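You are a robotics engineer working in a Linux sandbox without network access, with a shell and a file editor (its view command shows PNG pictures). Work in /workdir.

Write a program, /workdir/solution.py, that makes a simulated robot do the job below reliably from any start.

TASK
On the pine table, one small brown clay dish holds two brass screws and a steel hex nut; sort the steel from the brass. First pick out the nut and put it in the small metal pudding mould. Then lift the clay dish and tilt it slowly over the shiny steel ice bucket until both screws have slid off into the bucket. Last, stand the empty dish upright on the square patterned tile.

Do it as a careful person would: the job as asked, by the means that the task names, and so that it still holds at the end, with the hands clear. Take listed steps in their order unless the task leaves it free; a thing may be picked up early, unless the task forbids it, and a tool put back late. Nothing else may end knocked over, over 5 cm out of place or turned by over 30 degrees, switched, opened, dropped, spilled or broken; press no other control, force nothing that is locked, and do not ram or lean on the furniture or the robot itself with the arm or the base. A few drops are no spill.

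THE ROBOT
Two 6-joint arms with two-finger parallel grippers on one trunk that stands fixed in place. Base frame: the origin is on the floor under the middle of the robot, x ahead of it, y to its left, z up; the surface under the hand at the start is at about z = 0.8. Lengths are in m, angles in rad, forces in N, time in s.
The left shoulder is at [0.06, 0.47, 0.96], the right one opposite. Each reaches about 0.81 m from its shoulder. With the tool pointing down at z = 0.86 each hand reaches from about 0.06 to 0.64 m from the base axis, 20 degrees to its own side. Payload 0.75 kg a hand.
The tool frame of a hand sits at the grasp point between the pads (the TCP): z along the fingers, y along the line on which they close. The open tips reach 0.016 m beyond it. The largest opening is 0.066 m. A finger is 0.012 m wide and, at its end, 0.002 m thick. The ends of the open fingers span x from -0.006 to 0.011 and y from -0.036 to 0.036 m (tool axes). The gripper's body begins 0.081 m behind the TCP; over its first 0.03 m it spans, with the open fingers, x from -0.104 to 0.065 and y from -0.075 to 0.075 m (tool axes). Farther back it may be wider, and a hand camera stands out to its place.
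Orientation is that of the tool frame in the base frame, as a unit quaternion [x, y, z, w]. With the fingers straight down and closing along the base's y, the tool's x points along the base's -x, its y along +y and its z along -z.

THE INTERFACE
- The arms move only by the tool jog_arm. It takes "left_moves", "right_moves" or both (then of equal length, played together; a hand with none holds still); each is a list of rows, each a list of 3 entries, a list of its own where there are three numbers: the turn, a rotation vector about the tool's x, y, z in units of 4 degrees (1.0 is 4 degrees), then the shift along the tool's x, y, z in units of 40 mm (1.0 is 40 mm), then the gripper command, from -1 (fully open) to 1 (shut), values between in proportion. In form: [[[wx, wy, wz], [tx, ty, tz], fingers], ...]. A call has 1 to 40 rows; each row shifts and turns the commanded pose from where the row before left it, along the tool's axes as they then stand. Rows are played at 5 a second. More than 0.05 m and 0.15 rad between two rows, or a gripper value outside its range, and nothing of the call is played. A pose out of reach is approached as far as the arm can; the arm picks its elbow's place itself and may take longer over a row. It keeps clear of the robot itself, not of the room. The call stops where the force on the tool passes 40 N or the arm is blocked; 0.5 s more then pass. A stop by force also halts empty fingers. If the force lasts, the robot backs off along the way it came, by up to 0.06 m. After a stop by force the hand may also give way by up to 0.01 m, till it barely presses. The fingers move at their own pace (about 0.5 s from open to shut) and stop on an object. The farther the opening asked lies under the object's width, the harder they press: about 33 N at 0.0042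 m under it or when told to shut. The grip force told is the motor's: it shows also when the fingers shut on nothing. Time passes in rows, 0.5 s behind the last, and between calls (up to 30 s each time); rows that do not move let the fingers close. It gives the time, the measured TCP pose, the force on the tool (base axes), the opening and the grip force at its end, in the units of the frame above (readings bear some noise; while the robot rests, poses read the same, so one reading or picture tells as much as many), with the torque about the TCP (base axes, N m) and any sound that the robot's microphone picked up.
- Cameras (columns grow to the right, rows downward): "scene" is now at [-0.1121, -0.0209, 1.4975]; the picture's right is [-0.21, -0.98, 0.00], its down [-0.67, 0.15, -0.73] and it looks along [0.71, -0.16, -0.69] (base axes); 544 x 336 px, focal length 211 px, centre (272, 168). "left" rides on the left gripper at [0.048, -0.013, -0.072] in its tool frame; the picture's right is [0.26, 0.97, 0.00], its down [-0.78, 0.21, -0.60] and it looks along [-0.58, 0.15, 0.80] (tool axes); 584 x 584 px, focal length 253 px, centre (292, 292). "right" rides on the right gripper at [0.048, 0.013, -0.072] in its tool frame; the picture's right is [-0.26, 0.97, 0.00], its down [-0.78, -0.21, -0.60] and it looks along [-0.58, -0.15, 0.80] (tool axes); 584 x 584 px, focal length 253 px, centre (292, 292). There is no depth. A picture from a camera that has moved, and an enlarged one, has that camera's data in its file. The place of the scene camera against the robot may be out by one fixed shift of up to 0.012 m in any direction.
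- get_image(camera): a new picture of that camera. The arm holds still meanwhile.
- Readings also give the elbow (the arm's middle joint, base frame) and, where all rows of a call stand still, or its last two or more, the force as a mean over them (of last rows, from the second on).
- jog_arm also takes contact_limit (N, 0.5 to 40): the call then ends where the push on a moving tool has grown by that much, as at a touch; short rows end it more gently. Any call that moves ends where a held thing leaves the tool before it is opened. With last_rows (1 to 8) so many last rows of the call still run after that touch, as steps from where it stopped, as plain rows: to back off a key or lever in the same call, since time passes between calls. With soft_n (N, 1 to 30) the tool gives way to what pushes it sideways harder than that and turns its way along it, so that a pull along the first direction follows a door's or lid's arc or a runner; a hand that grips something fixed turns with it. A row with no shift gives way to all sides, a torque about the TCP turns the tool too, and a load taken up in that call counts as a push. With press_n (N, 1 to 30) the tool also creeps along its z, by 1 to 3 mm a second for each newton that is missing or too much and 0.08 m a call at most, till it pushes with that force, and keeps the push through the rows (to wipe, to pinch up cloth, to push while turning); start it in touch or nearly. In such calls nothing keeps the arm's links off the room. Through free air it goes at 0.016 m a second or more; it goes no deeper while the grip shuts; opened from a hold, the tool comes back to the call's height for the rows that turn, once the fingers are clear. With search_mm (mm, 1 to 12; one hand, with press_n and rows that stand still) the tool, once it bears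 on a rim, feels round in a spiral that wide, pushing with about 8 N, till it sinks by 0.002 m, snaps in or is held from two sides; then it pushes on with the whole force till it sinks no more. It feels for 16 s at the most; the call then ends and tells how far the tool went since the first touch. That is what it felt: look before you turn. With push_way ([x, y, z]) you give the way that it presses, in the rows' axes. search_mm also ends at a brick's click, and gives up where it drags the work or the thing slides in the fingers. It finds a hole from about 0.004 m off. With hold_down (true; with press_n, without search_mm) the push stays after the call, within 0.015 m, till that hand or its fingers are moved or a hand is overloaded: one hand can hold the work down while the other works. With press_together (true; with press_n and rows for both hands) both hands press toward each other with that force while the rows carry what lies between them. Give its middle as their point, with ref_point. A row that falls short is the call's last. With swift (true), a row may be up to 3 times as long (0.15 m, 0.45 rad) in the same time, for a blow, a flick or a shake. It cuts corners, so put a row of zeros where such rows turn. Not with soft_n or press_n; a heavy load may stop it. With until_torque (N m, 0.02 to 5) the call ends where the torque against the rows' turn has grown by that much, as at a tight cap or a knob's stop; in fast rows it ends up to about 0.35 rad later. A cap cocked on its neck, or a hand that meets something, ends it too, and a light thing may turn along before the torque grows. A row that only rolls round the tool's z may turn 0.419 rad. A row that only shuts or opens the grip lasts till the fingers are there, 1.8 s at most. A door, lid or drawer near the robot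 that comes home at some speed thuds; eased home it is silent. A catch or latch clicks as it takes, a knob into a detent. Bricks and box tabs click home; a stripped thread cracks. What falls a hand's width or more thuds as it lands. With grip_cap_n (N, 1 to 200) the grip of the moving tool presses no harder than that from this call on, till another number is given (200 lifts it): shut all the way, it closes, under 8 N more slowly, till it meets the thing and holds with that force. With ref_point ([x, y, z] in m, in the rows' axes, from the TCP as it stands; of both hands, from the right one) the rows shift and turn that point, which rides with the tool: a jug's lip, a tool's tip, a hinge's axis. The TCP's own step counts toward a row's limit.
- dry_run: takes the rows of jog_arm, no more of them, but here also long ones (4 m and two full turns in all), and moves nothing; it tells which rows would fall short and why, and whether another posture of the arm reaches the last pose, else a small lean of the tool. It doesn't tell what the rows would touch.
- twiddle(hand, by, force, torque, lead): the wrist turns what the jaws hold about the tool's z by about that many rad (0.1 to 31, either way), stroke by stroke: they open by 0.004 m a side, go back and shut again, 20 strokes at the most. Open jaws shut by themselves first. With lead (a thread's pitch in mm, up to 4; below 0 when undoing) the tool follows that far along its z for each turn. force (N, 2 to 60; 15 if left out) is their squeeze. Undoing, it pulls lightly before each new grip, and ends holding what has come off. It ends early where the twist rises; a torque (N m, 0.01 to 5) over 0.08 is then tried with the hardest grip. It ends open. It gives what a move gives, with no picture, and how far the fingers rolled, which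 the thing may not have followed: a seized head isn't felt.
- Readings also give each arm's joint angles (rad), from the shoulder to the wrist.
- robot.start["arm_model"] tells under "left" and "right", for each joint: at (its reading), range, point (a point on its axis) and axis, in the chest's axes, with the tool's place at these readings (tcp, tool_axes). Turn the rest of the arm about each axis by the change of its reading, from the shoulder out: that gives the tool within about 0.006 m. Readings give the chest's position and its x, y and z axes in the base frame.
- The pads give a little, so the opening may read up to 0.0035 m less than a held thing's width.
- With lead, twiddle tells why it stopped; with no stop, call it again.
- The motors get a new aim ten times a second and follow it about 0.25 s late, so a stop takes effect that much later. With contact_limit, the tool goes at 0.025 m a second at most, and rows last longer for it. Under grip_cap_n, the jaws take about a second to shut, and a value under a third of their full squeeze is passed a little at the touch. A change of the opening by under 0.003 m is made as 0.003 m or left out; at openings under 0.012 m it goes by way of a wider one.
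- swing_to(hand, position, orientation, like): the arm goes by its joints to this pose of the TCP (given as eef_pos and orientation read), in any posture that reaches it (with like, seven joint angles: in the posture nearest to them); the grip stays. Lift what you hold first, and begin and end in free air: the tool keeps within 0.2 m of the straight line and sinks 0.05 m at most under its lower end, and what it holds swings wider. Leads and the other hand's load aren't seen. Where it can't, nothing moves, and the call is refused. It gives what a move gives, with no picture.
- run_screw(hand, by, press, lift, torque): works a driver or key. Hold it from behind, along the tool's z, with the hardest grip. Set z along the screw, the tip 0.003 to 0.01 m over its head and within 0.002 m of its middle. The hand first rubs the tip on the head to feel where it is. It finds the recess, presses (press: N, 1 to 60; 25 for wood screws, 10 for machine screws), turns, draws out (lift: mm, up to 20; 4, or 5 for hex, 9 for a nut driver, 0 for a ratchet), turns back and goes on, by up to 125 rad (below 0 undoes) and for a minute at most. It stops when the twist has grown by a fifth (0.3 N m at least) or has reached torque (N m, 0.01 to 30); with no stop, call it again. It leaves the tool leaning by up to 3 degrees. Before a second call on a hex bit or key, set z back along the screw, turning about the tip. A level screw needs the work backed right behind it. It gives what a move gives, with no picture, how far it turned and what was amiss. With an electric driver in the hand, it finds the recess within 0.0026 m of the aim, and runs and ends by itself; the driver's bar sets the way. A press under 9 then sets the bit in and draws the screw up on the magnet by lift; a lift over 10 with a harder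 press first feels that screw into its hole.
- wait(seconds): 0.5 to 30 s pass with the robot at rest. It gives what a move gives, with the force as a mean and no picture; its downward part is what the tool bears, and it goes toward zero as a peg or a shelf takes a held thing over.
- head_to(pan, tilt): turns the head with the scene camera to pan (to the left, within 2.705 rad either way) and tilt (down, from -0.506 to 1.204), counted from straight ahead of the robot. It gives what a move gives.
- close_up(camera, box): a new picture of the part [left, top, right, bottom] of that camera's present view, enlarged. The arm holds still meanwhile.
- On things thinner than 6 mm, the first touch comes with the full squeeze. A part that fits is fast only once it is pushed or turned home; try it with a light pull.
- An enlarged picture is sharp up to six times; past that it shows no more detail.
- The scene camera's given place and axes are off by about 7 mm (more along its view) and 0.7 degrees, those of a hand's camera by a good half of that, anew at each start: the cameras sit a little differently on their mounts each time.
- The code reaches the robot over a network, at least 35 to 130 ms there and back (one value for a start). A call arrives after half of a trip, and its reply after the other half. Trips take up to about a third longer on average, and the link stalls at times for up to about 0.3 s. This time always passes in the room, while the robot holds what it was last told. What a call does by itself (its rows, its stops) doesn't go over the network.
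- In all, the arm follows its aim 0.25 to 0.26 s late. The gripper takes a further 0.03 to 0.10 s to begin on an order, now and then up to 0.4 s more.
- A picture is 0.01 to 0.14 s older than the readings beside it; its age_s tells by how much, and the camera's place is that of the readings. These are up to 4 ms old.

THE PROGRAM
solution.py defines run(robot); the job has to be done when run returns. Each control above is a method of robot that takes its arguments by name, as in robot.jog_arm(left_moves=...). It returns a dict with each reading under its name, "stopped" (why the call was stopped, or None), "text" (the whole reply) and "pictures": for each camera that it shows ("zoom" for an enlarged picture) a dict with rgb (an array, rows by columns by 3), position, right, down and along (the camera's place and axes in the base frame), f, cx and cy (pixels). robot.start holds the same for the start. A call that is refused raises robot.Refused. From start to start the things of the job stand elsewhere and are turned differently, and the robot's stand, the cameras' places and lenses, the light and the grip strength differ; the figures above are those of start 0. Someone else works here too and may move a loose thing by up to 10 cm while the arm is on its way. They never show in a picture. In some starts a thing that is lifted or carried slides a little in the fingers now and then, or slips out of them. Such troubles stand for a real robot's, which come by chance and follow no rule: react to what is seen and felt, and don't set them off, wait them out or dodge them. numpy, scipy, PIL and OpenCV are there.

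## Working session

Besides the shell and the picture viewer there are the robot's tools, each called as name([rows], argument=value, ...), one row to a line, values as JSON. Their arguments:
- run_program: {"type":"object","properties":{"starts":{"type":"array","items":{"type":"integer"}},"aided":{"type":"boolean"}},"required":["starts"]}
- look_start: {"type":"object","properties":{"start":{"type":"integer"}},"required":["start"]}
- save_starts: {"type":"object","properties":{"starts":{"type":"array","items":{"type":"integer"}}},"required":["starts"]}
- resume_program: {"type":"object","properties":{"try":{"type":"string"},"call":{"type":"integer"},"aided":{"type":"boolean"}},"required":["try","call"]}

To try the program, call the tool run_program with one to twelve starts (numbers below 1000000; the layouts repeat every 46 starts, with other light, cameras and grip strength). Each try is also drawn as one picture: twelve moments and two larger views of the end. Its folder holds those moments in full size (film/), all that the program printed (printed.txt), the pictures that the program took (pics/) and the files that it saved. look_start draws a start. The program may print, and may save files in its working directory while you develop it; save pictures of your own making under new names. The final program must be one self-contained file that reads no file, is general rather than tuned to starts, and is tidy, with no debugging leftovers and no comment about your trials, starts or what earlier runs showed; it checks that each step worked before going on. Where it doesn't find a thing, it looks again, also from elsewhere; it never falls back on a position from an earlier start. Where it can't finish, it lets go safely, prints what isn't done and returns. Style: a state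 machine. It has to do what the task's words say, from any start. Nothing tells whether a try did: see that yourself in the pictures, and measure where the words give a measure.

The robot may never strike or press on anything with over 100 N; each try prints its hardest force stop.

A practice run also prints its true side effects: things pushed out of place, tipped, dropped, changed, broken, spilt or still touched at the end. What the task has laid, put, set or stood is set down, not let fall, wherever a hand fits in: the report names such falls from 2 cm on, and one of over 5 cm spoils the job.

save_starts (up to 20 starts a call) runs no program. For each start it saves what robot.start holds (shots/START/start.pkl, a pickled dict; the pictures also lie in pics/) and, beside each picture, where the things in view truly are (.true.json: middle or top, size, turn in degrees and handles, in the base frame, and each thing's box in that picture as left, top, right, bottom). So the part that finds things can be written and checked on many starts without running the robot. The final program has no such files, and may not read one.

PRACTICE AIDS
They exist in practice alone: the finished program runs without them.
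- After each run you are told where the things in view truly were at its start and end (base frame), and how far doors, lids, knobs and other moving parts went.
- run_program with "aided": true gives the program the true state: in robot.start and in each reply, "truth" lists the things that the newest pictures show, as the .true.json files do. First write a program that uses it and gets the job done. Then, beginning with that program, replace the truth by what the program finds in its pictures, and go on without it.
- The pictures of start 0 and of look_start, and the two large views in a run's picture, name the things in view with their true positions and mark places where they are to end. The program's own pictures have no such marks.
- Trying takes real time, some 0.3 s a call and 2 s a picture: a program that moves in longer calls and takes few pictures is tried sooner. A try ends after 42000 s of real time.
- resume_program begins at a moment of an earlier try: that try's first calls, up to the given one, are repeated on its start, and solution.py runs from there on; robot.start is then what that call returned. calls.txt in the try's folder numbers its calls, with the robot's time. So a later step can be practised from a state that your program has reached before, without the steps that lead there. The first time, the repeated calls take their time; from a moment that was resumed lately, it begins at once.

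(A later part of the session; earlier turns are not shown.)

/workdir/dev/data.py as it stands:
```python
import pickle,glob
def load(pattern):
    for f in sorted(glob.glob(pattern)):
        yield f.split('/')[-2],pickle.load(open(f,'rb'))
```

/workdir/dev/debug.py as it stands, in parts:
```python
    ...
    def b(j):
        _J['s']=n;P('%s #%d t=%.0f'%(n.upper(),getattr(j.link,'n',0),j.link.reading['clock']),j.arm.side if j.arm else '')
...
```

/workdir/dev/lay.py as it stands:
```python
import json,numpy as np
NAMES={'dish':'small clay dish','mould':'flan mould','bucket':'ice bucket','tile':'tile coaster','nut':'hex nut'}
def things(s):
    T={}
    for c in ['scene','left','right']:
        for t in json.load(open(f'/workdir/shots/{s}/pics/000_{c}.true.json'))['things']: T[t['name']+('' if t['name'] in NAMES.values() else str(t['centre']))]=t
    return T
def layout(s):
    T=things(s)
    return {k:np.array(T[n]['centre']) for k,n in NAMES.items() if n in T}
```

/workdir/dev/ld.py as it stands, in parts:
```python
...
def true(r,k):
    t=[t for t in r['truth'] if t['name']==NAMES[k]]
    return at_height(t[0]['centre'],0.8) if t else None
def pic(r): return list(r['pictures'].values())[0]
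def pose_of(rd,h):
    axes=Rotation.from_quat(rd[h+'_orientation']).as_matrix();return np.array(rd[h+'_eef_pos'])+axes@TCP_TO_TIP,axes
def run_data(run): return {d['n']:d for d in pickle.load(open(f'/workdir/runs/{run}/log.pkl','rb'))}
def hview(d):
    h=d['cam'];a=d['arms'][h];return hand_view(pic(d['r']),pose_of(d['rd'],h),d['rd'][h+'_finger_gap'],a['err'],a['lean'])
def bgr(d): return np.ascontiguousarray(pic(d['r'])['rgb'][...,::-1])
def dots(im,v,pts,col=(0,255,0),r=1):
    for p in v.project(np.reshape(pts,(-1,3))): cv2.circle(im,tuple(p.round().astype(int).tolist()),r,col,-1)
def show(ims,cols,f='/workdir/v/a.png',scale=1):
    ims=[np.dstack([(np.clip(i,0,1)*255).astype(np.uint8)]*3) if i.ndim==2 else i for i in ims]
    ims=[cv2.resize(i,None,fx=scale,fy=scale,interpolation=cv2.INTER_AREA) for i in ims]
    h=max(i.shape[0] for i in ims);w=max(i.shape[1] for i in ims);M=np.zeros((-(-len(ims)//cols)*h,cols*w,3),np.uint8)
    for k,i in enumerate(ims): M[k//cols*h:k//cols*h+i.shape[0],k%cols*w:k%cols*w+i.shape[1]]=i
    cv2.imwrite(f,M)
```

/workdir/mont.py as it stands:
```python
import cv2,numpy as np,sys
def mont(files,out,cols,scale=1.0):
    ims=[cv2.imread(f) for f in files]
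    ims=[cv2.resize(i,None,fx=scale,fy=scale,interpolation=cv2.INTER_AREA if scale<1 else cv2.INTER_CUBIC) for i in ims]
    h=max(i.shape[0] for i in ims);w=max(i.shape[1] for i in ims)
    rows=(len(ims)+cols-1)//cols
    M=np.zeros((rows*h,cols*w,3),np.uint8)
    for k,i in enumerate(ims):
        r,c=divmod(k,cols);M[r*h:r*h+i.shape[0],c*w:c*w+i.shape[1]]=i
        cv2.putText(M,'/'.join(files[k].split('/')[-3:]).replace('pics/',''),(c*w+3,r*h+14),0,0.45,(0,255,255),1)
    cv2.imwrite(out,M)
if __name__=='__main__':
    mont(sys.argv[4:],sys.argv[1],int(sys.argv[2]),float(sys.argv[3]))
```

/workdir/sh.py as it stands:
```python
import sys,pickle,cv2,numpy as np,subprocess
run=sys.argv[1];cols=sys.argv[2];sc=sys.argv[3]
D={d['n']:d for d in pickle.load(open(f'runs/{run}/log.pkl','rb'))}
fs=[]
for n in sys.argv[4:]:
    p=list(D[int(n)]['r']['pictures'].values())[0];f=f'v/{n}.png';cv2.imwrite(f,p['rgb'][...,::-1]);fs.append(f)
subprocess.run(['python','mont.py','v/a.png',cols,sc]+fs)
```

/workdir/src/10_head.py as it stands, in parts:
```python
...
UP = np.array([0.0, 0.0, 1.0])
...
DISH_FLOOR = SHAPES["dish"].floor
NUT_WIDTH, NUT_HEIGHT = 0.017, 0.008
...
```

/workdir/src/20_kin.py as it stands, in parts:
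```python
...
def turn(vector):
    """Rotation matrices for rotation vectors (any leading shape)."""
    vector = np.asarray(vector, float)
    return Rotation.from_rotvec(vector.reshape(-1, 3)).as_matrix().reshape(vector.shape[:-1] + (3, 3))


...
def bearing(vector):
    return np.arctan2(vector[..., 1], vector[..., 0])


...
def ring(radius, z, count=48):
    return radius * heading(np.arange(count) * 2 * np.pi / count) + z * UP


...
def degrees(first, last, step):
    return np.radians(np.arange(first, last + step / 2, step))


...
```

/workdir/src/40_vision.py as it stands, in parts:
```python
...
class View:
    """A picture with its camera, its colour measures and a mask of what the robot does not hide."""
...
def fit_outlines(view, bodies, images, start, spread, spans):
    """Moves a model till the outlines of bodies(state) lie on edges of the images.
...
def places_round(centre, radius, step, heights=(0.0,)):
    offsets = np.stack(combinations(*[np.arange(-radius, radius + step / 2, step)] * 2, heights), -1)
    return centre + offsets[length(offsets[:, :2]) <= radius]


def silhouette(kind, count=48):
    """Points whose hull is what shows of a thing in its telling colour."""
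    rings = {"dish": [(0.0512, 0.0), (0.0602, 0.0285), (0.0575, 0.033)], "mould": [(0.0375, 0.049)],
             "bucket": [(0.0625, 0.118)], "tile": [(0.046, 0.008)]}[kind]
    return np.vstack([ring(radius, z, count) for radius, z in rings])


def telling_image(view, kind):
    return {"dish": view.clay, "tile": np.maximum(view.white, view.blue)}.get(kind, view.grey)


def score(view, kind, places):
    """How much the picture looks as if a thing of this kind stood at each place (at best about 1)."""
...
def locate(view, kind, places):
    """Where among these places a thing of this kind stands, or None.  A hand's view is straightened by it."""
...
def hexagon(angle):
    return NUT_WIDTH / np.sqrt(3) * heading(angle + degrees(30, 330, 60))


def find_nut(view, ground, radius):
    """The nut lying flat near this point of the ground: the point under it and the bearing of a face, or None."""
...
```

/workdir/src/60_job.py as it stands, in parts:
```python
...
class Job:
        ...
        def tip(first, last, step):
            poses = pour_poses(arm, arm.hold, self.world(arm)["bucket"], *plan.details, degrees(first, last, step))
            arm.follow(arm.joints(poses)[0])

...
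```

```bash
cd /workdir; cat > lg.sh <<'E'
#!/bin/sh
# lg.sh run from to : compact log
sed -n "${2:-1},${3:-400}p" /workdir/runs/$1/log.txt | grep -v '^  true\|^  seen' | sed -E 's/ [MBT]\([^)]*\)//g' | cut -c1-${W:-190}
E
chmod +x lg.sh; ./lg.sh 014_start8
```

```text
SURVEY #0 t=0 left
    find_nut (array([10.4,  0.3]), 31) [0.98 1.  ]
CHOOSE_NUT_GRIP #12 t=8 left
  plan left direct cost 3.6 tilt 35 stretch 0.549
PICK_NUT #12 t=8 left
  gap#13 0.027 -> 0.0270 0.0 tip [0.299 0.472 1.151]
  look#15 dish None
    resemblance dish 0.94 9277
  look#17 bucket None
    resemblance bucket 0.49 5201
  sight#19 dish off [17.8 -1.2  2.4] lean [0.4 1.9] [0.85 1.  ]
    find_nut (array([10.4,  0.5]), 29) [0.93 1.  ]
    find_nut (array([-5.2, -1.6]), 35) [0.98 0.96]
    find_nut (array([0.1, 0.1]), 33) [0.98 1.  ]
  glide#26 miss [ 1.  -0.8  4.3] F [-0.5, 2.4, 7.7]
  pre#27 N(0.531,0.023,0.810 t0) D(0.520,0.023,0.817 t0) S(0.512,0.046,0.810 t0) S(0.517,0.002,0.810 t5)
  post#29 N(0.542,0.015,0.810 t0) D(0.520,0.023,0.817 t0) S(0.512,0.046,0.810 t0) S(0.517,0.005,0.810 t0)
  gap#29 0.000 -> 0.0000 16.2 tip [0.533 0.025 0.811]
  gap#30 0.027 -> 0.0270 0.1 tip [0.533 0.026 0.811]
  !! SETBACK in pick_nut : the fingers did not close on the nut alone
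RECOVER #31 t=31 left
SURVEY #32 t=34 left
    find_nut (array([21.1, -7.7]), 40) [0.99 1.  ]
CHOOSE_NUT_GRIP #39 t=38 left
  plan left direct cost 5.5 tilt 35 stretch 0.573
PICK_NUT #39 t=38 left
  gap#40 0.027 -> 0.0270 0.0 tip [0.299 0.471 1.149]
  look#42 dish None
    resemblance dish 0.96 12862
    resemblance dish 0.47 9162
  look#44 bucket None
    resemblance bucket 0.44 10454
    resemblance bucket 0.31 4729
  sight#46 dish off [17.3 -2.3  1.6] lean [0.5 1.6] [0.93 0.98]
    find_nut (array([21.1, -7.5]), 40) [0.97 1.  ]
    find_nut (array([-3.5,  0.3]), 40) [1. 1.]
  glide#53 miss [-0.7 -0.2  0.3] F [-4.3, 4.4, 7.1]
  pre#54 N(0.542,0.015,0.810 t0) D(0.520,0.023,0.817 t0) S(0.512,0.045,0.810 t0) S(0.515,-0.003,0.810 t0)
  post#56 N(0.541,0.011,0.810 t0) D(0.519,0.021,0.817 t0) S(0.511,0.044,0.810 t0) S(0.514,-0.004,0.810 t0)
  gap#56 0.000 -> 0.0166 21.2 tip [0.541 0.017 0.808]
PUT_NUT_IN_MOULD #57 t=60 left
  look#61 bucket None
    resemblance bucket 0.91 7421
    resemblance bucket 0.43 5025
  sight#63 mould off [16.4 -1.2  3.3] lean [0.7 1.8] [0.93 0.88]
  sight#65 mould off [17.9 -0.6  0.9] lean [0.2 1.9] [0.99 1.  ]
  glide#67 miss [0.5 0.8 1. ] F [-4.0, 4.7, 6.2]
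  gap#68 0.024 -> 0.0202 0.1 tip [0.369 0.178 0.814]
  sight#70 mould off [18.5 -0.3  1.5] lean [0.2 2.1] [0.99 1.  ]
    floor_contrast 0.81
SURVEY #70 t=77 left
    find_nut None [0.]
CHOOSE_DISH_GRIP #77 t=81 left
  plan left direct cost 1.0 tilt 20 stretch 0.536
PICK_DISH #77 t=81 left
  gap#78 0.026 -> 0.0263 0.0 tip [0.299 0.47  1.149]
  sight#84 dish off [16.4 -1.7  3.1] lean [0.5 1.5] [0.92 1.  ]
  sight#87 dish off [16.6 -2.4  1.8] lean [0.9 1.8] [0.92 0.91]
  glide#90 miss [ 0.4 -1.2  0.4] F [-13.4, 13.1, 3.0]
  pre#91 N(0.369,0.175,0.808 t0) D(0.519,0.021,0.817 t0) S(0.511,0.044,0.810 t0) S(0.514,-0.004,0.810 t0)
  post#93 N(0.369,0.175,0.808 t0) D(0.520,0.032,0.817 t0) S(0.507,0.053,0.810 t0) S(0.524,0.014,0.810 t0)
  gap#93 0.000 -> 0.0043 20.6 tip [0.47  0.029 0.815]
POUR_SCREWS #94 t=102 left
  hold#95 brass 499 [53.  -0.  18.7] up in tool [-0.21  0.34 -0.92] gap 0.0043 N(0.369,0.175,0.808 t0) D(0.518,0.035,0.843 t2) S(0.505,0.056,0.837 t2) S(0.522,0.016,0.836 t2)
  !! SETBACK in pour_screws : there is no clear way for the left arm
RECOVER #95 t=102 left
SURVEY #96 t=104 left
POUR_SCREWS #102 t=114 left
  hold#103 unseen [53.  -0.  18.7] up in tool [-0.21  0.34 -0.92] gap 0.0043 N(0.369,0.175,0.808 t0) D(0.638,0.671,0.967 t4) S(0.613,0.669,0.960 t4) S(0.657,0.665,0.961 t4)
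  look#105 bucket None
    resemblance bucket 0.55 8374
    resemblance bucket 0.51 3336
     108 ['heard: thud']
  hold#111 brass 44 [51.8  0.  18.8] up in tool [-0.16  0.26 -0.95] gap 0.0043 N(0.369,0.175,0.808 t0) D(0.490,0.153,0.967 t5) S(0.559,0.184,0.808 t180)
  !! SETBACK in pour_screws : there is still brass in the dish
RECOVER #111 t=142 left
SURVEY #112 t=143 left
POUR_SCREWS #117 t=151 left
  hold#118 brass 0 [51.8  0.  19.5] up in tool [-0.16  0.26 -0.95] gap 0.0043 N(0.369,0.175,0.808 t0) D(0.527,0.726,0.963 t4) S(0.559,0.184,0.808 t180)
  look#120 bucket None
    resemblance bucket 0.76 9911
    resemblance bucket 0.65 8431
  hold#126 brass 50 [53.3  0.  25.6] up in tool [-0.19  0.24 -0.95] gap 0.0043 N(0.369,0.175,0.808 t0) D(0.496,0.153,0.964 t2) S(0.559,0.184,0.808 t180)
  !! SETBACK in pour_screws : there is still brass in the dish
RECOVER #126 t=180 left
SURVEY #127 t=181 left
POUR_SCREWS #132 t=189 left
  hold#133 brass 40 [53.3 -0.  24. ] up in tool [-0.19  0.26 -0.95] gap 0.0043 N(0.369,0.175,0.808 t0) D(0.535,0.713,0.952 t4) S(0.559,0.184,0.808 t180)
  look#135 bucket None
    resemblance bucket 0.71 10199
    resemblance bucket 0.69 9867
  look#137 bucket None
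    resemblance bucket 0.89 14616
    resemblance bucket 0.81 10230
  hold#141 brass 55 [53.4  0.  24.5] up in tool [-0.19  0.25 -0.95] gap 0.0043 N(0.369,0.175,0.808 t0) D(0.493,0.150,0.968 t1) S(0.559,0.184,0.808 t180)
  !! SETBACK in pour_screws : there is still brass in the dish
RECOVER #141 t=218 left
SURVEY #142 t=219 left
POUR_SCREWS #147 t=227 left
  hold#148 brass 57 [53.4  0.  25.7] up in tool [-0.13  0.27 -0.95] gap 0.0043 N(0.369,0.175,0.808 t0) D(0.537,0.714,0.954 t2) S(0.559,0.184,0.808 t180)
  look#150 bucket None
    resemblance bucket 0.88 12773
    resemblance bucket 0.99 12833
    STOP 151 stopped in row 15 (left hand): the held thing left the tool; the commanded pose is now the measured one
  !! SETBACK in pour_screws : the dish slipped from the fingers
RECOVER #151 t=240 left
  gap#152 0.020 -> 0.0202 0.2 tip [0.483 0.127 1.022]
SURVEY #154 t=246 left
  !! SETBACK in find_things : not found: dish
RECOVER #162 t=250 left
SURVEY #163 t=252 left
  !! SETBACK in find_things : not found: dish
GIVE_UP #170 t=252 left
END t=252 True False False ['the fingers did not close on the nut alone', 'there is no clear way for the left arm', 'there is still brass in the dish', 'there is still brass in the dish', 't
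```

```bash
cd /workdir && python sh.py 014_start8 4 0.68 22 27 29 54 91 93 111 126; grep -n "glide\|pre#\|post#\|find_nut (" runs/014_start{1,23,3,13}/log.txt | sed -E 's/ [MBT]\([^)]*\)//g; s#runs/014_##; s#/log.txt##' | awk -F: '$2<32' | cut -c1-170
```

```text
start1:4:    find_nut (array([10.3,  0.7]), 31) [0.98 1.  ]
start1:14:    find_nut (array([10.2, -0.4]), 28) [0.94 1.  ]
start1:15:    find_nut (array([0.8, 1.7]), 32) [0.97 1.  ]
start1:16:  glide#24 miss [3.1 1.8 6.4] F [-16.0, 18.4, 7.3]
start1:17:  pre#25 N(0.588,0.010,0.810 t0) D(0.576,0.010,0.817 t0) S(0.568,0.033,0.810 t0) S(0.577,-0.010,0.811 t24)
start1:18:  post#27 N(0.590,0.008,0.810 t1) D(0.576,0.010,0.817 t0) S(0.568,0.033,0.810 t0) S(0.573,-0.010,0.810 t0)
start1:26:  glide#39 miss [ 1.2 -0.5  2.1] F [3.1, -3.4, 8.4]
start23:4:    find_nut (array([10.8,  0.6]), 34) [0.99 1.  ]
start23:10:    find_nut (array([10.4,  0.5]), 31) [0.96 1.  ]
start23:11:    find_nut (array([-2.4,  1.7]), 35) [1. 1.]
start23:12:  glide#33 miss [ 2.1 -0.3  2.5] F [2.3, 3.2, 5.6]
start23:13:  pre#34 N(0.531,-0.157,0.810 t0) D(0.520,-0.157,0.817 t0) S(0.512,-0.134,0.810 t0) S(0.519,-0.177,0.810 t0)
start23:14:  post#36 N(0.531,-0.156,0.810 t0) D(0.520,-0.157,0.817 t0) S(0.512,-0.134,0.810 t0) S(0.519,-0.177,0.810 t0)
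start23:25:  glide#48 miss [-0.9  1.3  0.3] F [0.4, 0.1, 4.3]
start3:4:    find_nut (array([10.6, -0.1]), 31) [0.97 1.  ]
start3:14:    find_nut (array([10.7,  0.5]), 30) [0.98 1.  ]
start3:15:    find_nut (array([-1.1, -2.7]), 34) [1. 1.]
start3:16:  glide#26 miss [ 0.1 -0.1  1.9] F [-5.0, 7.6, 5.0]
start3:17:  pre#27 N(0.470,0.060,0.810 t0) D(0.459,0.060,0.817 t0) S(0.451,0.083,0.810 t0) S(0.458,0.040,0.810 t0)
start3:18:  post#29 N(0.470,0.059,0.810 t0) D(0.459,0.060,0.817 t0) S(0.451,0.083,0.810 t0) S(0.458,0.040,0.810 t0)
start13:4:    find_nut (array([10.6,  0.6]), 29) [0.95 1.  ]
start13:10:    find_nut (array([ 9.9, -0.5]), 31) [0.93 1.  ]
start13:11:    find_nut (array([-3.3, -2.3]), 33) [0.97 1.  ]
start13:12:  glide#26 miss [0.1 1.7 4.4] F [5.9, 2.7, 10.4]
start13:13:  pre#27 N(0.581,-0.017,0.810 t0) D(0.570,-0.017,0.817 t0) S(0.562,0.006,0.810 t0) S(0.569,-0.037,0.810 t0)
start13:14:  post#29 N(0.582,-0.015,0.810 t1) D(0.570,-0.017,0.817 t0) S(0.561,0.006,0.810 t0) S(0.569,-0.037,0.810 t0)
start13:21:  glide#40 miss [ 0.5 -0.2  0. ] F [3.2, 3.7, 4.8]
```

View /workdir/v/a.png

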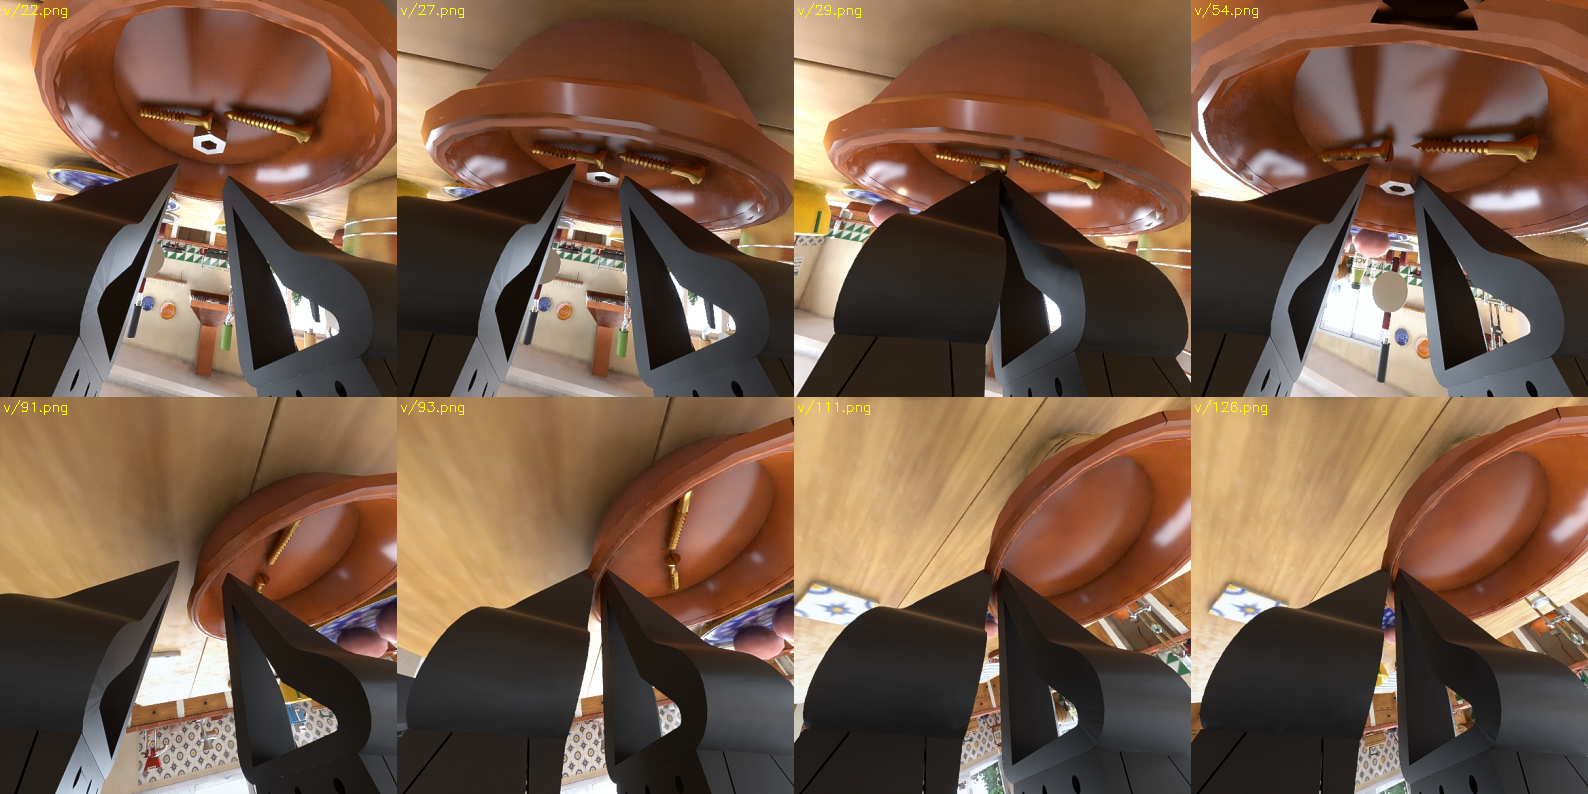

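```bash
cd /workdir && cat > t19.py <<'E'
exec(open('dev/ld.py').read())
import glob
ims=[]
for run in sorted(glob.glob('runs/01[34]_start*')):
    D=run_data(run[5:])
    for n,d in D.items():
        if d['state']!='pick_nut' or d['cam']=='scene': continue
        a=d['arms'][d['cam']]
        if a['offset'] is None or d['rd'][d['cam']+'_finger_gap']<0.025: continue
        v=hview(d);dish=d['things']['dish']+a['offset']
        if v.tip[2]>0.9: continue
        nut=find_nut(v,dish+DISH_FLOOR*UP,0.04)
        if not nut: print(run[5:],n,'no nut');continue
        st=np.r_[nut[0]+NUT_HEIGHT*UP,nut[1]]
        s1,sh1=fit_outlines(v,lambda s:[s[:3]+hexagon(s[3])],[v.white],st,[0.02,0.02,0.02,0.2],(4,3,3))
        s2,sh2=fit_outlines(v,lambda s:[s[:3]+hexagon(s[3])],[np.exp(v.light)*v.grey],st,[0.02,0.02,0.02,0.2],(4,3,3))
        bodies,images=[silhouette('dish'),ring(0.046,DISH_FLOOR)],[v.clay,-v.yellow]
        s3,sh3=fit_outlines(v,lambda s:[s[:3]+b@turn(s[3:]).T for b in bodies],images,np.r_[dish,0,0,0],[0.01,0.01,0.01,0.02,0.02,1e-5],(24,16,10,6,4,3))
        top=s3[:3]+turn(s3[3:])@(nut[0]-dish+NUT_HEIGHT*UP)
        print(run[5:],n,d['cam'][0],'tipz %.0f pitch %.0f'%((v.tip[2]-dish[2]-0.006)*1e3,np.degrees(np.arccos(-pose_of(d['rd'],d['cam'])[1][2,2]))),'dz white %.1f light %.1f dish %.1f (%.2f)'%((s1[2]-st[2])*1e3,(s2[2]-st[2])*1e3,(top[2]-st[2])*1e3,sh3),'dish d',((s3[:3]-dish)*1e3).round(1),np.degrees(s3[3:5]).round(1))
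        im=bgr(d);dots(im,v,s3[:3]+np.vstack(bodies)@turn(s3[3:]).T);ims.append(im)
show(ims[:12],4,scale=0.68)
E
python t19.py
```

```text
013_start4 22 l tipz 18 pitch 9 dz white 1.8 light 1.6 dish -0.5 (0.96) dish d [ 0.7  0.1 -0.5] [0.1 0.1]
013_start8 22 l tipz 22 pitch 38 dz white -1.3 light -1.4 dish -2.4 (0.83) dish d [ 0.8 -0.8 -2.4] [0.1 0.2]
013_start8 47 l tipz 87 pitch 38 dz white 4.3 light 3.2 dish -0.4 (0.96) dish d [ 0.8  0.1 -0.4] [0.  0.1]
013_start8 50 l tipz 20 pitch 33 dz white -0.1 light -1.0 dish -2.9 (0.64) dish d [-0.5 -1.7 -3. ] [ 0.3 -0.6]
013_start8 52 l tipz 20 pitch 33 dz white -0.5 light -1.2 dish -3.3 (0.70) dish d [-0.5 -1.5 -3.3] [ 0.4 -0.4]
014_start1 22 l tipz 22 pitch 44 dz white -0.2 light 0.4 dish -1.7 (0.60) dish d [ 2.6  0.3 -1.7] [-1.  -0.2]
014_start1 25 l tipz 7 pitch 44 dz white -1.2 light -1.0 dish -2.1 (0.62) dish d [ 2.4  1.2 -2.2] [-0.5 -0.6]
014_start13 22 r tipz 22 pitch 34 dz white 0.7 light 0.3 dish -2.9 (0.85) dish d [-0.1 -0.2 -3. ] [-0.2 -0.5]
014_start13 27 r tipz 4 pitch 35 dz white -0.6 light -1.2 dish -4.1 (0.73) dish d [-0.2 -0.2 -4. ] [0.  0.6]
014_start23 27 r tipz 19 pitch 18 dz white 1.8 light 1.5 dish -1.3 (0.98) dish d [-1.6  1.4 -1.3] [0.4 0.2]
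014_start23 34 r tipz 1 pitch 18 dz white 1.1 light 0.1 dish -1.9 (0.95) dish d [-1.5  1.8 -1.9] [0.4 0.4]
014_start3 23 l tipz 20 pitch 21 dz white 1.5 light 0.5 dish -2.1 (0.99) dish d [ 0.5 -1.9 -1.9] [0.5 0.8]
014_start3 27 l tipz 1 pitch 21 dz white 0.1 light -0.3 dish -2.3 (0.85) dish d [ 0.4 -2.2 -2.1] [0.5 0.8]
014_start8 22 l tipz 22 pitch 38 dz white -2.1 light -2.1 dish -3.4 (0.85) dish d [ 0.5 -1.1 -3.5] [ 0.2 -0.4]
014_start8 24 l tipz 22 pitch 38 dz white -1.6 light -1.9 dish -2.9 (0.78) dish d [ 0.4 -0.8 -3. ] [ 0.3 -0.3]
014_start8 27 l tipz 5 pitch 38 dz white -2.4 light -2.9 dish -3.8 (0.70) dish d [ 0.7 -0.8 -3.8] [ 0.  -0.3]
014_start8 50 l tipz 20 pitch 34 dz white -0.7 light -1.3 dish -3.1 (0.60) dish d [ 0.4 -0.7 -3.2] [ 0.3 -0.5]
014_start8 54 l tipz 0 pitch 33 dz white -1.5 light -1.7 dish -3.8 (0.68) dish d [ 0.8 -0.6 -3.8] [-0.6  0.1]
```

View /workdir/v/a.png

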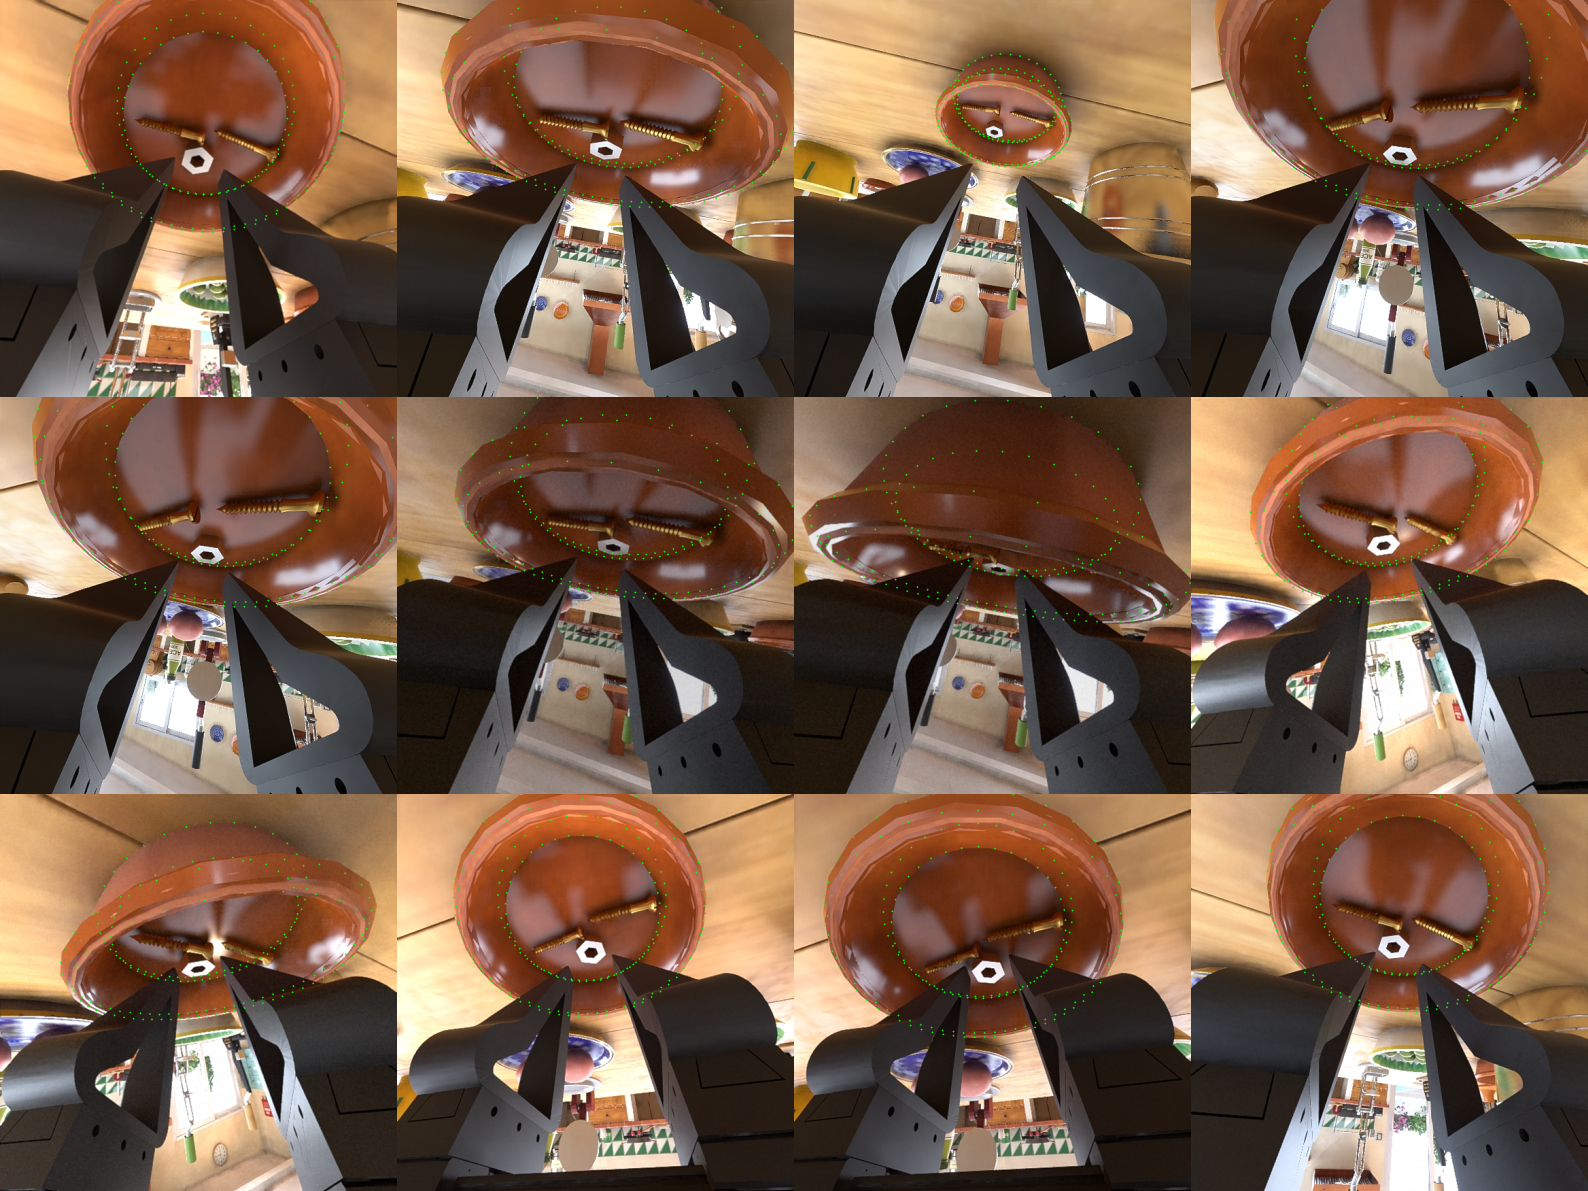

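```bash
cd /workdir && ./lg.sh 014_start3 19 50; echo; grep -B6 'does not find' runs/014_start{1,23}/log.txt | cut -d/ -f3- | cut -c1-150; echo; grep -v 'look#\|resembl\|sight\|pre#\|post#\|true\|find_nut' runs/014_start1/log.txt | sed -E 's/ [MBTNS]\([^)]*\)//g' | cut -c1-150 | sed -n '10,22p;60,100p'
```

```text
  gap#29 0.000 -> 0.0188 26.0 tip [0.471 0.06  0.811]
PUT_NUT_IN_MOULD #30 t=26 left
  !! SETBACK in sight : the left camera does not find the mould
RECOVER #36 t=30 left
SURVEY #37 t=32 left
PUT_NUT_IN_MOULD #43 t=34 left
  !! SETBACK in sight : the left camera does not find the mould
RECOVER #49 t=38 left
SURVEY #50 t=40 left
    STOP 51 stopped in row 10 (left hand): the held thing left the tool; the commanded pose is now the measured one
     51 ['heard: thud']
  !! SETBACK in survey : the nut slipped from the fingers
RECOVER #51 t=43 left
  gap#52 0.020 -> 0.0200 0.1 tip [0.34  0.582 0.97 ]
SURVEY #54 t=49 left
    find_nut None [0.02]
    find_nut None [0.04]
  !! SETBACK in survey : the nut is not to be found
RECOVER #62 t=53 left
SURVEY #63 t=55 left
    find_nut None [0.02]
    find_nut None [0.04]
  !! SETBACK in survey : the nut is not to be found
RECOVER #70 t=55 left
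SURVEY #71 t=57 left

log.txt-  gap#99 0.026 -> 0.0260 0.2 tip [ 0.299 -0.47   1.151]
log.txt-  look#101 dish None
log.txt-    resemblance dish 0.95 10998
log.txt-  look#104 tile None
log.txt-    resemblance tile 0.89 6350
log.txt-  sight#105 dish off [5.6 4.8 3. ] lean [2.6 2.6] [0.95 1.  ]
log.txt:  !! SETBACK in sight : the right camera does not find the dish
--
log.txt-STAND_DISH #743 t=1078 left
log.txt-  hold#744 brass 0 [48.5 -0.  13.6] up in tool [ 0.01  0.25 -0.97] gap 0.004 N(0.370,0.164,0.808 t0) M(0.370,0.163,0.824 t0) D(0.544,0.175,0.9
log.txt-PASS_DISH #744 t=1078 left
log.txt-  hold#745 brass 0 [48.4 -0.  13.3] up in tool [ 0.01  0.25 -0.97] gap 0.004 N(0.370,0.164,0.808 t0) M(0.370,0.163,0.824 t0) D(0.544,0.175,0.9
log.txt-  gap#756 0.020 -> 0.0201 0.1 tip [0.359 0.032 0.814]
log.txt-GIVE_UP #757 t=1095 left
log.txt:END t=1095 True True False ['the right camera does not find the dish', 'there is still brass in the dish', 'there is still brass in the dish',
--
log.txt-    resemblance bucket 0.77 9394
log.txt-    resemblance bucket 0.79 8892
log.txt-  look#149 tile None
log.txt-    resemblance tile 0.98 6135
log.txt-    resemblance tile 1.00 0
log.txt-  sight#150 dish off [13.5 -5.4  6.6] lean [-2.4 -3.4] [0.93 1.  ]
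log.txt:  !! SETBACK in sight : the right camera does not find the dish
--
log.txt-  gap#189 0.020 -> 0.0205 0.0 tip [ 0.545 -0.362  0.822]
log.txt-SURVEY #190 t=211 right
log.txt-  seen {'dish': [0.513, -0.392], 'mould': [0.356, 0.03], 'bucket': [0.553, 0.051], 'tile': [0.507, -0.397]} 
log.txt-  true M(0.368,0.021,0.824 t0) D(0.518,-0.406,0.825 t0) B(0.565,0.041,0.859 t0) T(0.520,-0.415,0.804 t0)
log.txt-    find_nut None [0.01]
log.txt-    stands_on_tile True 5 [6.6 4.8 0. ]
log.txt:END t=214 True True True ['the right camera does not find the dish']

  glide#39 miss [ 1.2 -0.5  2.1] F [3.1, -3.4, 8.4]
  gap#40 0.023 -> 0.0231 0.0 tip [0.37  0.154 0.817]
    floor_contrast 0.74
SURVEY #42 t=42 left
  seen {'dish': [0.564, 0.005], 'mould': [0.357, 0.154], 'bucket': [0.587, 0.215], 'tile': [0.508, -0.143]} 
CHOOSE_DISH_GRIP #49 t=47 left
  plan left direct cost 2.6 tilt 26 stretch 0.561
PICK_DISH #49 t=47 left
  gap#50 0.026 -> 0.0264 0.0 tip [0.299 0.472 1.15 ]
  glide#62 miss [ 3.1 -2.8  5.9] F [3.0, -4.5, 5.7]
  gap#65 0.000 -> 0.0070 28.7 tip [0.529 0.004 0.824]
POUR_SCREWS #66 t=66 left
  hold#67 unseen [47.3  0.  17.7] up in tool [-0.38  0.25 -0.89] gap 0.007 D(0.580,0.008,0.843 t1)
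  gap#183 0.020 -> 0.0201 0.1 tip [ 0.386 -0.04   0.817]
SURVEY #184 t=207 right
  seen {'dish': [0.386, 0.001], 'mould': [0.357, 0.154], 'bucket': [0.587, 0.215], 'tile': [0.508, -0.143]} 
CHOOSE_DISH_GRIP #191 t=212 right
  plan left direct cost 1.3 tilt 20 stretch 0.476
PICK_DISH #191 t=212 left
  gap#192 0.026 -> 0.0262 0.0 tip [0.298 0.469 1.151]
  glide#204 miss [ 1.9 -1.5  1.5] F [1.3, -4.5, 5.0]
  gap#207 0.000 -> 0.0042 29.3 tip [0.342 0.004 0.819]
POUR_SCREWS #208 t=231 left
  hold#209 brass 51 [51.4 -0.  16.7] up in tool [-0.25  0.24 -0.94] gap 0.0042 D(0.392,0.024,0.843 t1)
  hold#217 brass 54 [51.8  0.  16.6] up in tool [-0.23  0.25 -0.94] gap 0.0042 D(0.511,0.187,0.966 t1)
  !! SETBACK in pour_screws : there is still brass in the dish
RECOVER #217 t=256 left
SURVEY #218 t=257 left
  seen {'dish': [0.386, 0.001], 'mould': [0.357, 0.154], 'bucket': [0.587, 0.215], 'tile': [0.508, -0.143]} 
POUR_SCREWS #223 t=265 left
  hold#224 brass 122 [51.6  0.  16.9] up in tool [-0.25  0.24 -0.94] gap 0.0042 D(0.532,0.713,0.964 t2)
  hold#232 brass 0 [51.5  0.  17.2] up in tool [-0.23  0.25 -0.94] gap 0.0042 D(0.512,0.186,0.972 t0)
STAND_DISH #232 t=293 left
  hold#233 brass 0 [51.4  0.  16.9] up in tool [-0.26  0.25 -0.93] gap 0.0042 D(0.512,0.186,0.972 t0)
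PASS_DISH #233 t=293 left
  hold#234 brass 90 [51.3 -0.  16.7] up in tool [-0.23  0.25 -0.94] gap 0.0042 D(0.512,0.186,0.972 t0)
  gap#243 0.020 -> 0.0203 0.1 tip [0.354 0.007 0.825]
SURVEY #244 t=308 left
  seen {'dish': [0.396, 0.002], 'mould': [0.357, 0.154], 'bucket': [0.587, 0.215], 'tile': [0.508, -0.143]} 
CHOOSE_DISH_GRIP #251 t=313 left
  plan left direct cost 1.3 tilt 14 stretch 0.486
PICK_DISH #251 t=313 left
  gap#252 0.026 -> 0.0262 0.1 tip [0.299 0.472 1.152]
  glide#264 miss [-0.3  0.7 -1.5] F [-9.7, 14.5, 2.8]
  gap#267 0.000 -> 0.0040 29.4 tip [0.358 0.034 0.816]
POUR_SCREWS #268 t=333 left
  hold#269 brass 0 [47.7  0.  10.8] up in tool [-0.01  0.25 -0.97] gap 0.004 D(0.396,0.005,0.845 t1)
  hold#277 brass 0 [50.1 -0.  14.8] up in tool [-0.01  0.23 -0.97] gap 0.004 D(0.547,0.175,0.968 t1)
STAND_DISH #277 t=358 left
  hold#278 brass 0 [50.4  0.  15.4] up in tool [-0.01  0.22 -0.97] gap 0.004 D(0.547,0.175,0.968 t1)
PASS_DISH #278 t=358 left
  hold#279 brass 49 [50.4 -0.  15.2] up in tool [-0.01  0.23 -0.97] gap 0.004 D(0.547,0.175,0.968 t1)
  gap#290 0.020 -> 0.0201 0.0 tip [0.364 0.038 0.816]
SURVEY #291 t=375 left
```

```bash
cd /workdir && cat > t20.py <<'E'
exec(open('dev/ld.py').read())
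import glob
ims=[]
for run in sorted(glob.glob('runs/01[34]_start*')):
    D=run_data(run[5:]);prev=None
    for n,d in D.items():
        if d['state']=='put_nut_in_mould' and prev and prev['state']=='pick_nut':
            h=prev['cam'];ax=prev['arms'][h]['lean'].T@pose_of(prev['rd'],h)[1]
            nut=[t for t in pre['r']['truth'] if t['name']=='hex nut'] ;nut2=[t for t in prev['r']['truth'] if t['name']=='hex nut']
            print(run[5:],'closing dir %.0f'%(np.degrees(bearing(ax[:,1]))%180),'gap',d['rd'][h+'_finger_gap'],[{k:v for k,v in x.items() if k in('turn','turned','yaw','size')} for x in nut+nut2])
            if '014' in run: ims.append(bgr(prev)[130:360,180:410])
        if d['cam']!='scene' or d['state']!='put_nut_in_mould': pre,prev=prev,d
        else: prev=d if prev is None or prev['state']!='pick_nut' else dict(prev,state='x')
print(nut)
show(ims,5,scale=1.3)
def retry(run,n,kind,rad):
    d=run_data(run)[n];v=hview(d);a=d['arms'][d['cam']];c=d['things'][kind]+a['offset']
    pl=places_round(c,rad,rad/12,(-0.01,0,0.01));sc=score(v,kind,pl);im=bgr(d);dots(im,v,pl[np.argmax(sc)]+silhouette(kind));dots(im,v,c+silhouette(kind),(255,0,0))
    print(run,n,kind,sc.max(),pl[np.argmax(sc)]-c,locate(v,kind,pl),getattr(v,'note',0));return [im,telling_image(v,kind)*(0.5+0.5*v.seen)]
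def nxt(run,n): return min(k for k,d in run_data(run).items() if k>n and d['cam']!='scene')
ims=retry('014_start3',36,'mould',0.11)+retry('014_start1',nxt('014_start1',105),'dish',0.03)+retry('014_start23',nxt('014_start23',150),'dish',0.03)
D=run_data('014_start7');print([(n,round(pic(d['r'])['f'])) for n,d in D.items()][:14])
for n in (7,10,11,12):
    d=D[n];v=View(pic(d['r']));t=true(D[7]['r'],'bucket');pl=places_round(t,0.04,0.004);print(n,score(v,'bucket',pl).max(),locate(v,'bucket',pl),getattr(v,'note',0))
v=View(pic(D[10]['r']));ims+=[bgr(D[10]),v.grey]
show(ims,4,'v/b.png',0.68)
E
python t20.py
```

```text
013_start4 closing dir 97 gap 0.0188 [{'size': [0.02, 0.017, 0.008], 'yaw': 93.0}, {'size': [0.02, 0.017, 0.008], 'yaw': 93.0}]
013_start8 closing dir 62 gap 0.0166 [{'size': [0.02, 0.017, 0.008], 'yaw': 102.0}, {'size': [0.02, 0.017, 0.008], 'yaw': 102.0}]
014_start1 closing dir 77 gap 0.0163 [{'size': [0.02, 0.017, 0.008], 'yaw': 95.0}, {'size': [0.02, 0.017, 0.008], 'yaw': 111.0}]
014_start13 closing dir 133 gap 0.0164 [{'size': [0.02, 0.017, 0.008], 'yaw': 93.0}, {'size': [0.02, 0.017, 0.008], 'yaw': 105.0}]
014_start23 closing dir 91 gap 0.0189 [{'size': [0.02, 0.017, 0.008], 'yaw': 93.0}, {'size': [0.02, 0.017, 0.008], 'yaw': 93.0}]
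014_start3 closing dir 96 gap 0.0186 [{'size': [0.02, 0.017, 0.008], 'yaw': 93.0}, {'size': [0.02, 0.017, 0.008], 'yaw': 92.0}]
014_start8 closing dir 64 gap 0.0166 [{'size': [0.02, 0.017, 0.008], 'yaw': 100.0}, {'size': [0.02, 0.017, 0.008], 'yaw': 94.0}]
[{'name': 'hex nut', 'centre': [0.542, 0.015, 0.81], 'size': [0.02, 0.017, 0.008], 'yaw': 100.0, 'tilt': 0, 'foot_top_z': [0.806, 0.814]}]
014_start3 36 mould 0.5628128 [0.   0.   0.01] None 0
014_start1 107 dish 0.65742636 [0.027 0.005 0.01 ] None (np.float32(0.65742636), np.float64(0.4444444444444444))
014_start23 153 dish 0.31597608 [-0.003 -0.018  0.01 ] None 0
[(2, 253), (4, 253), (6, 223), (7, 326), (8, 1331), (9, 1331), (10, 1268), (11, 954), (12, 1247), (13, 1331), (15, 326), (16, 1331), (17, 1331), (18, 1268)]
7 0.80366814 [0.589 0.156 0.8  ] (np.float32(0.80366814), np.float64(0.6666666666666666))
10 0.9071109 None (np.float32(0.9071109), np.float64(0.21505376344086022))
11 0.0 None 0
12 0.8903673 None (np.float32(0.8903673), np.float64(0.46808510638297873))
```

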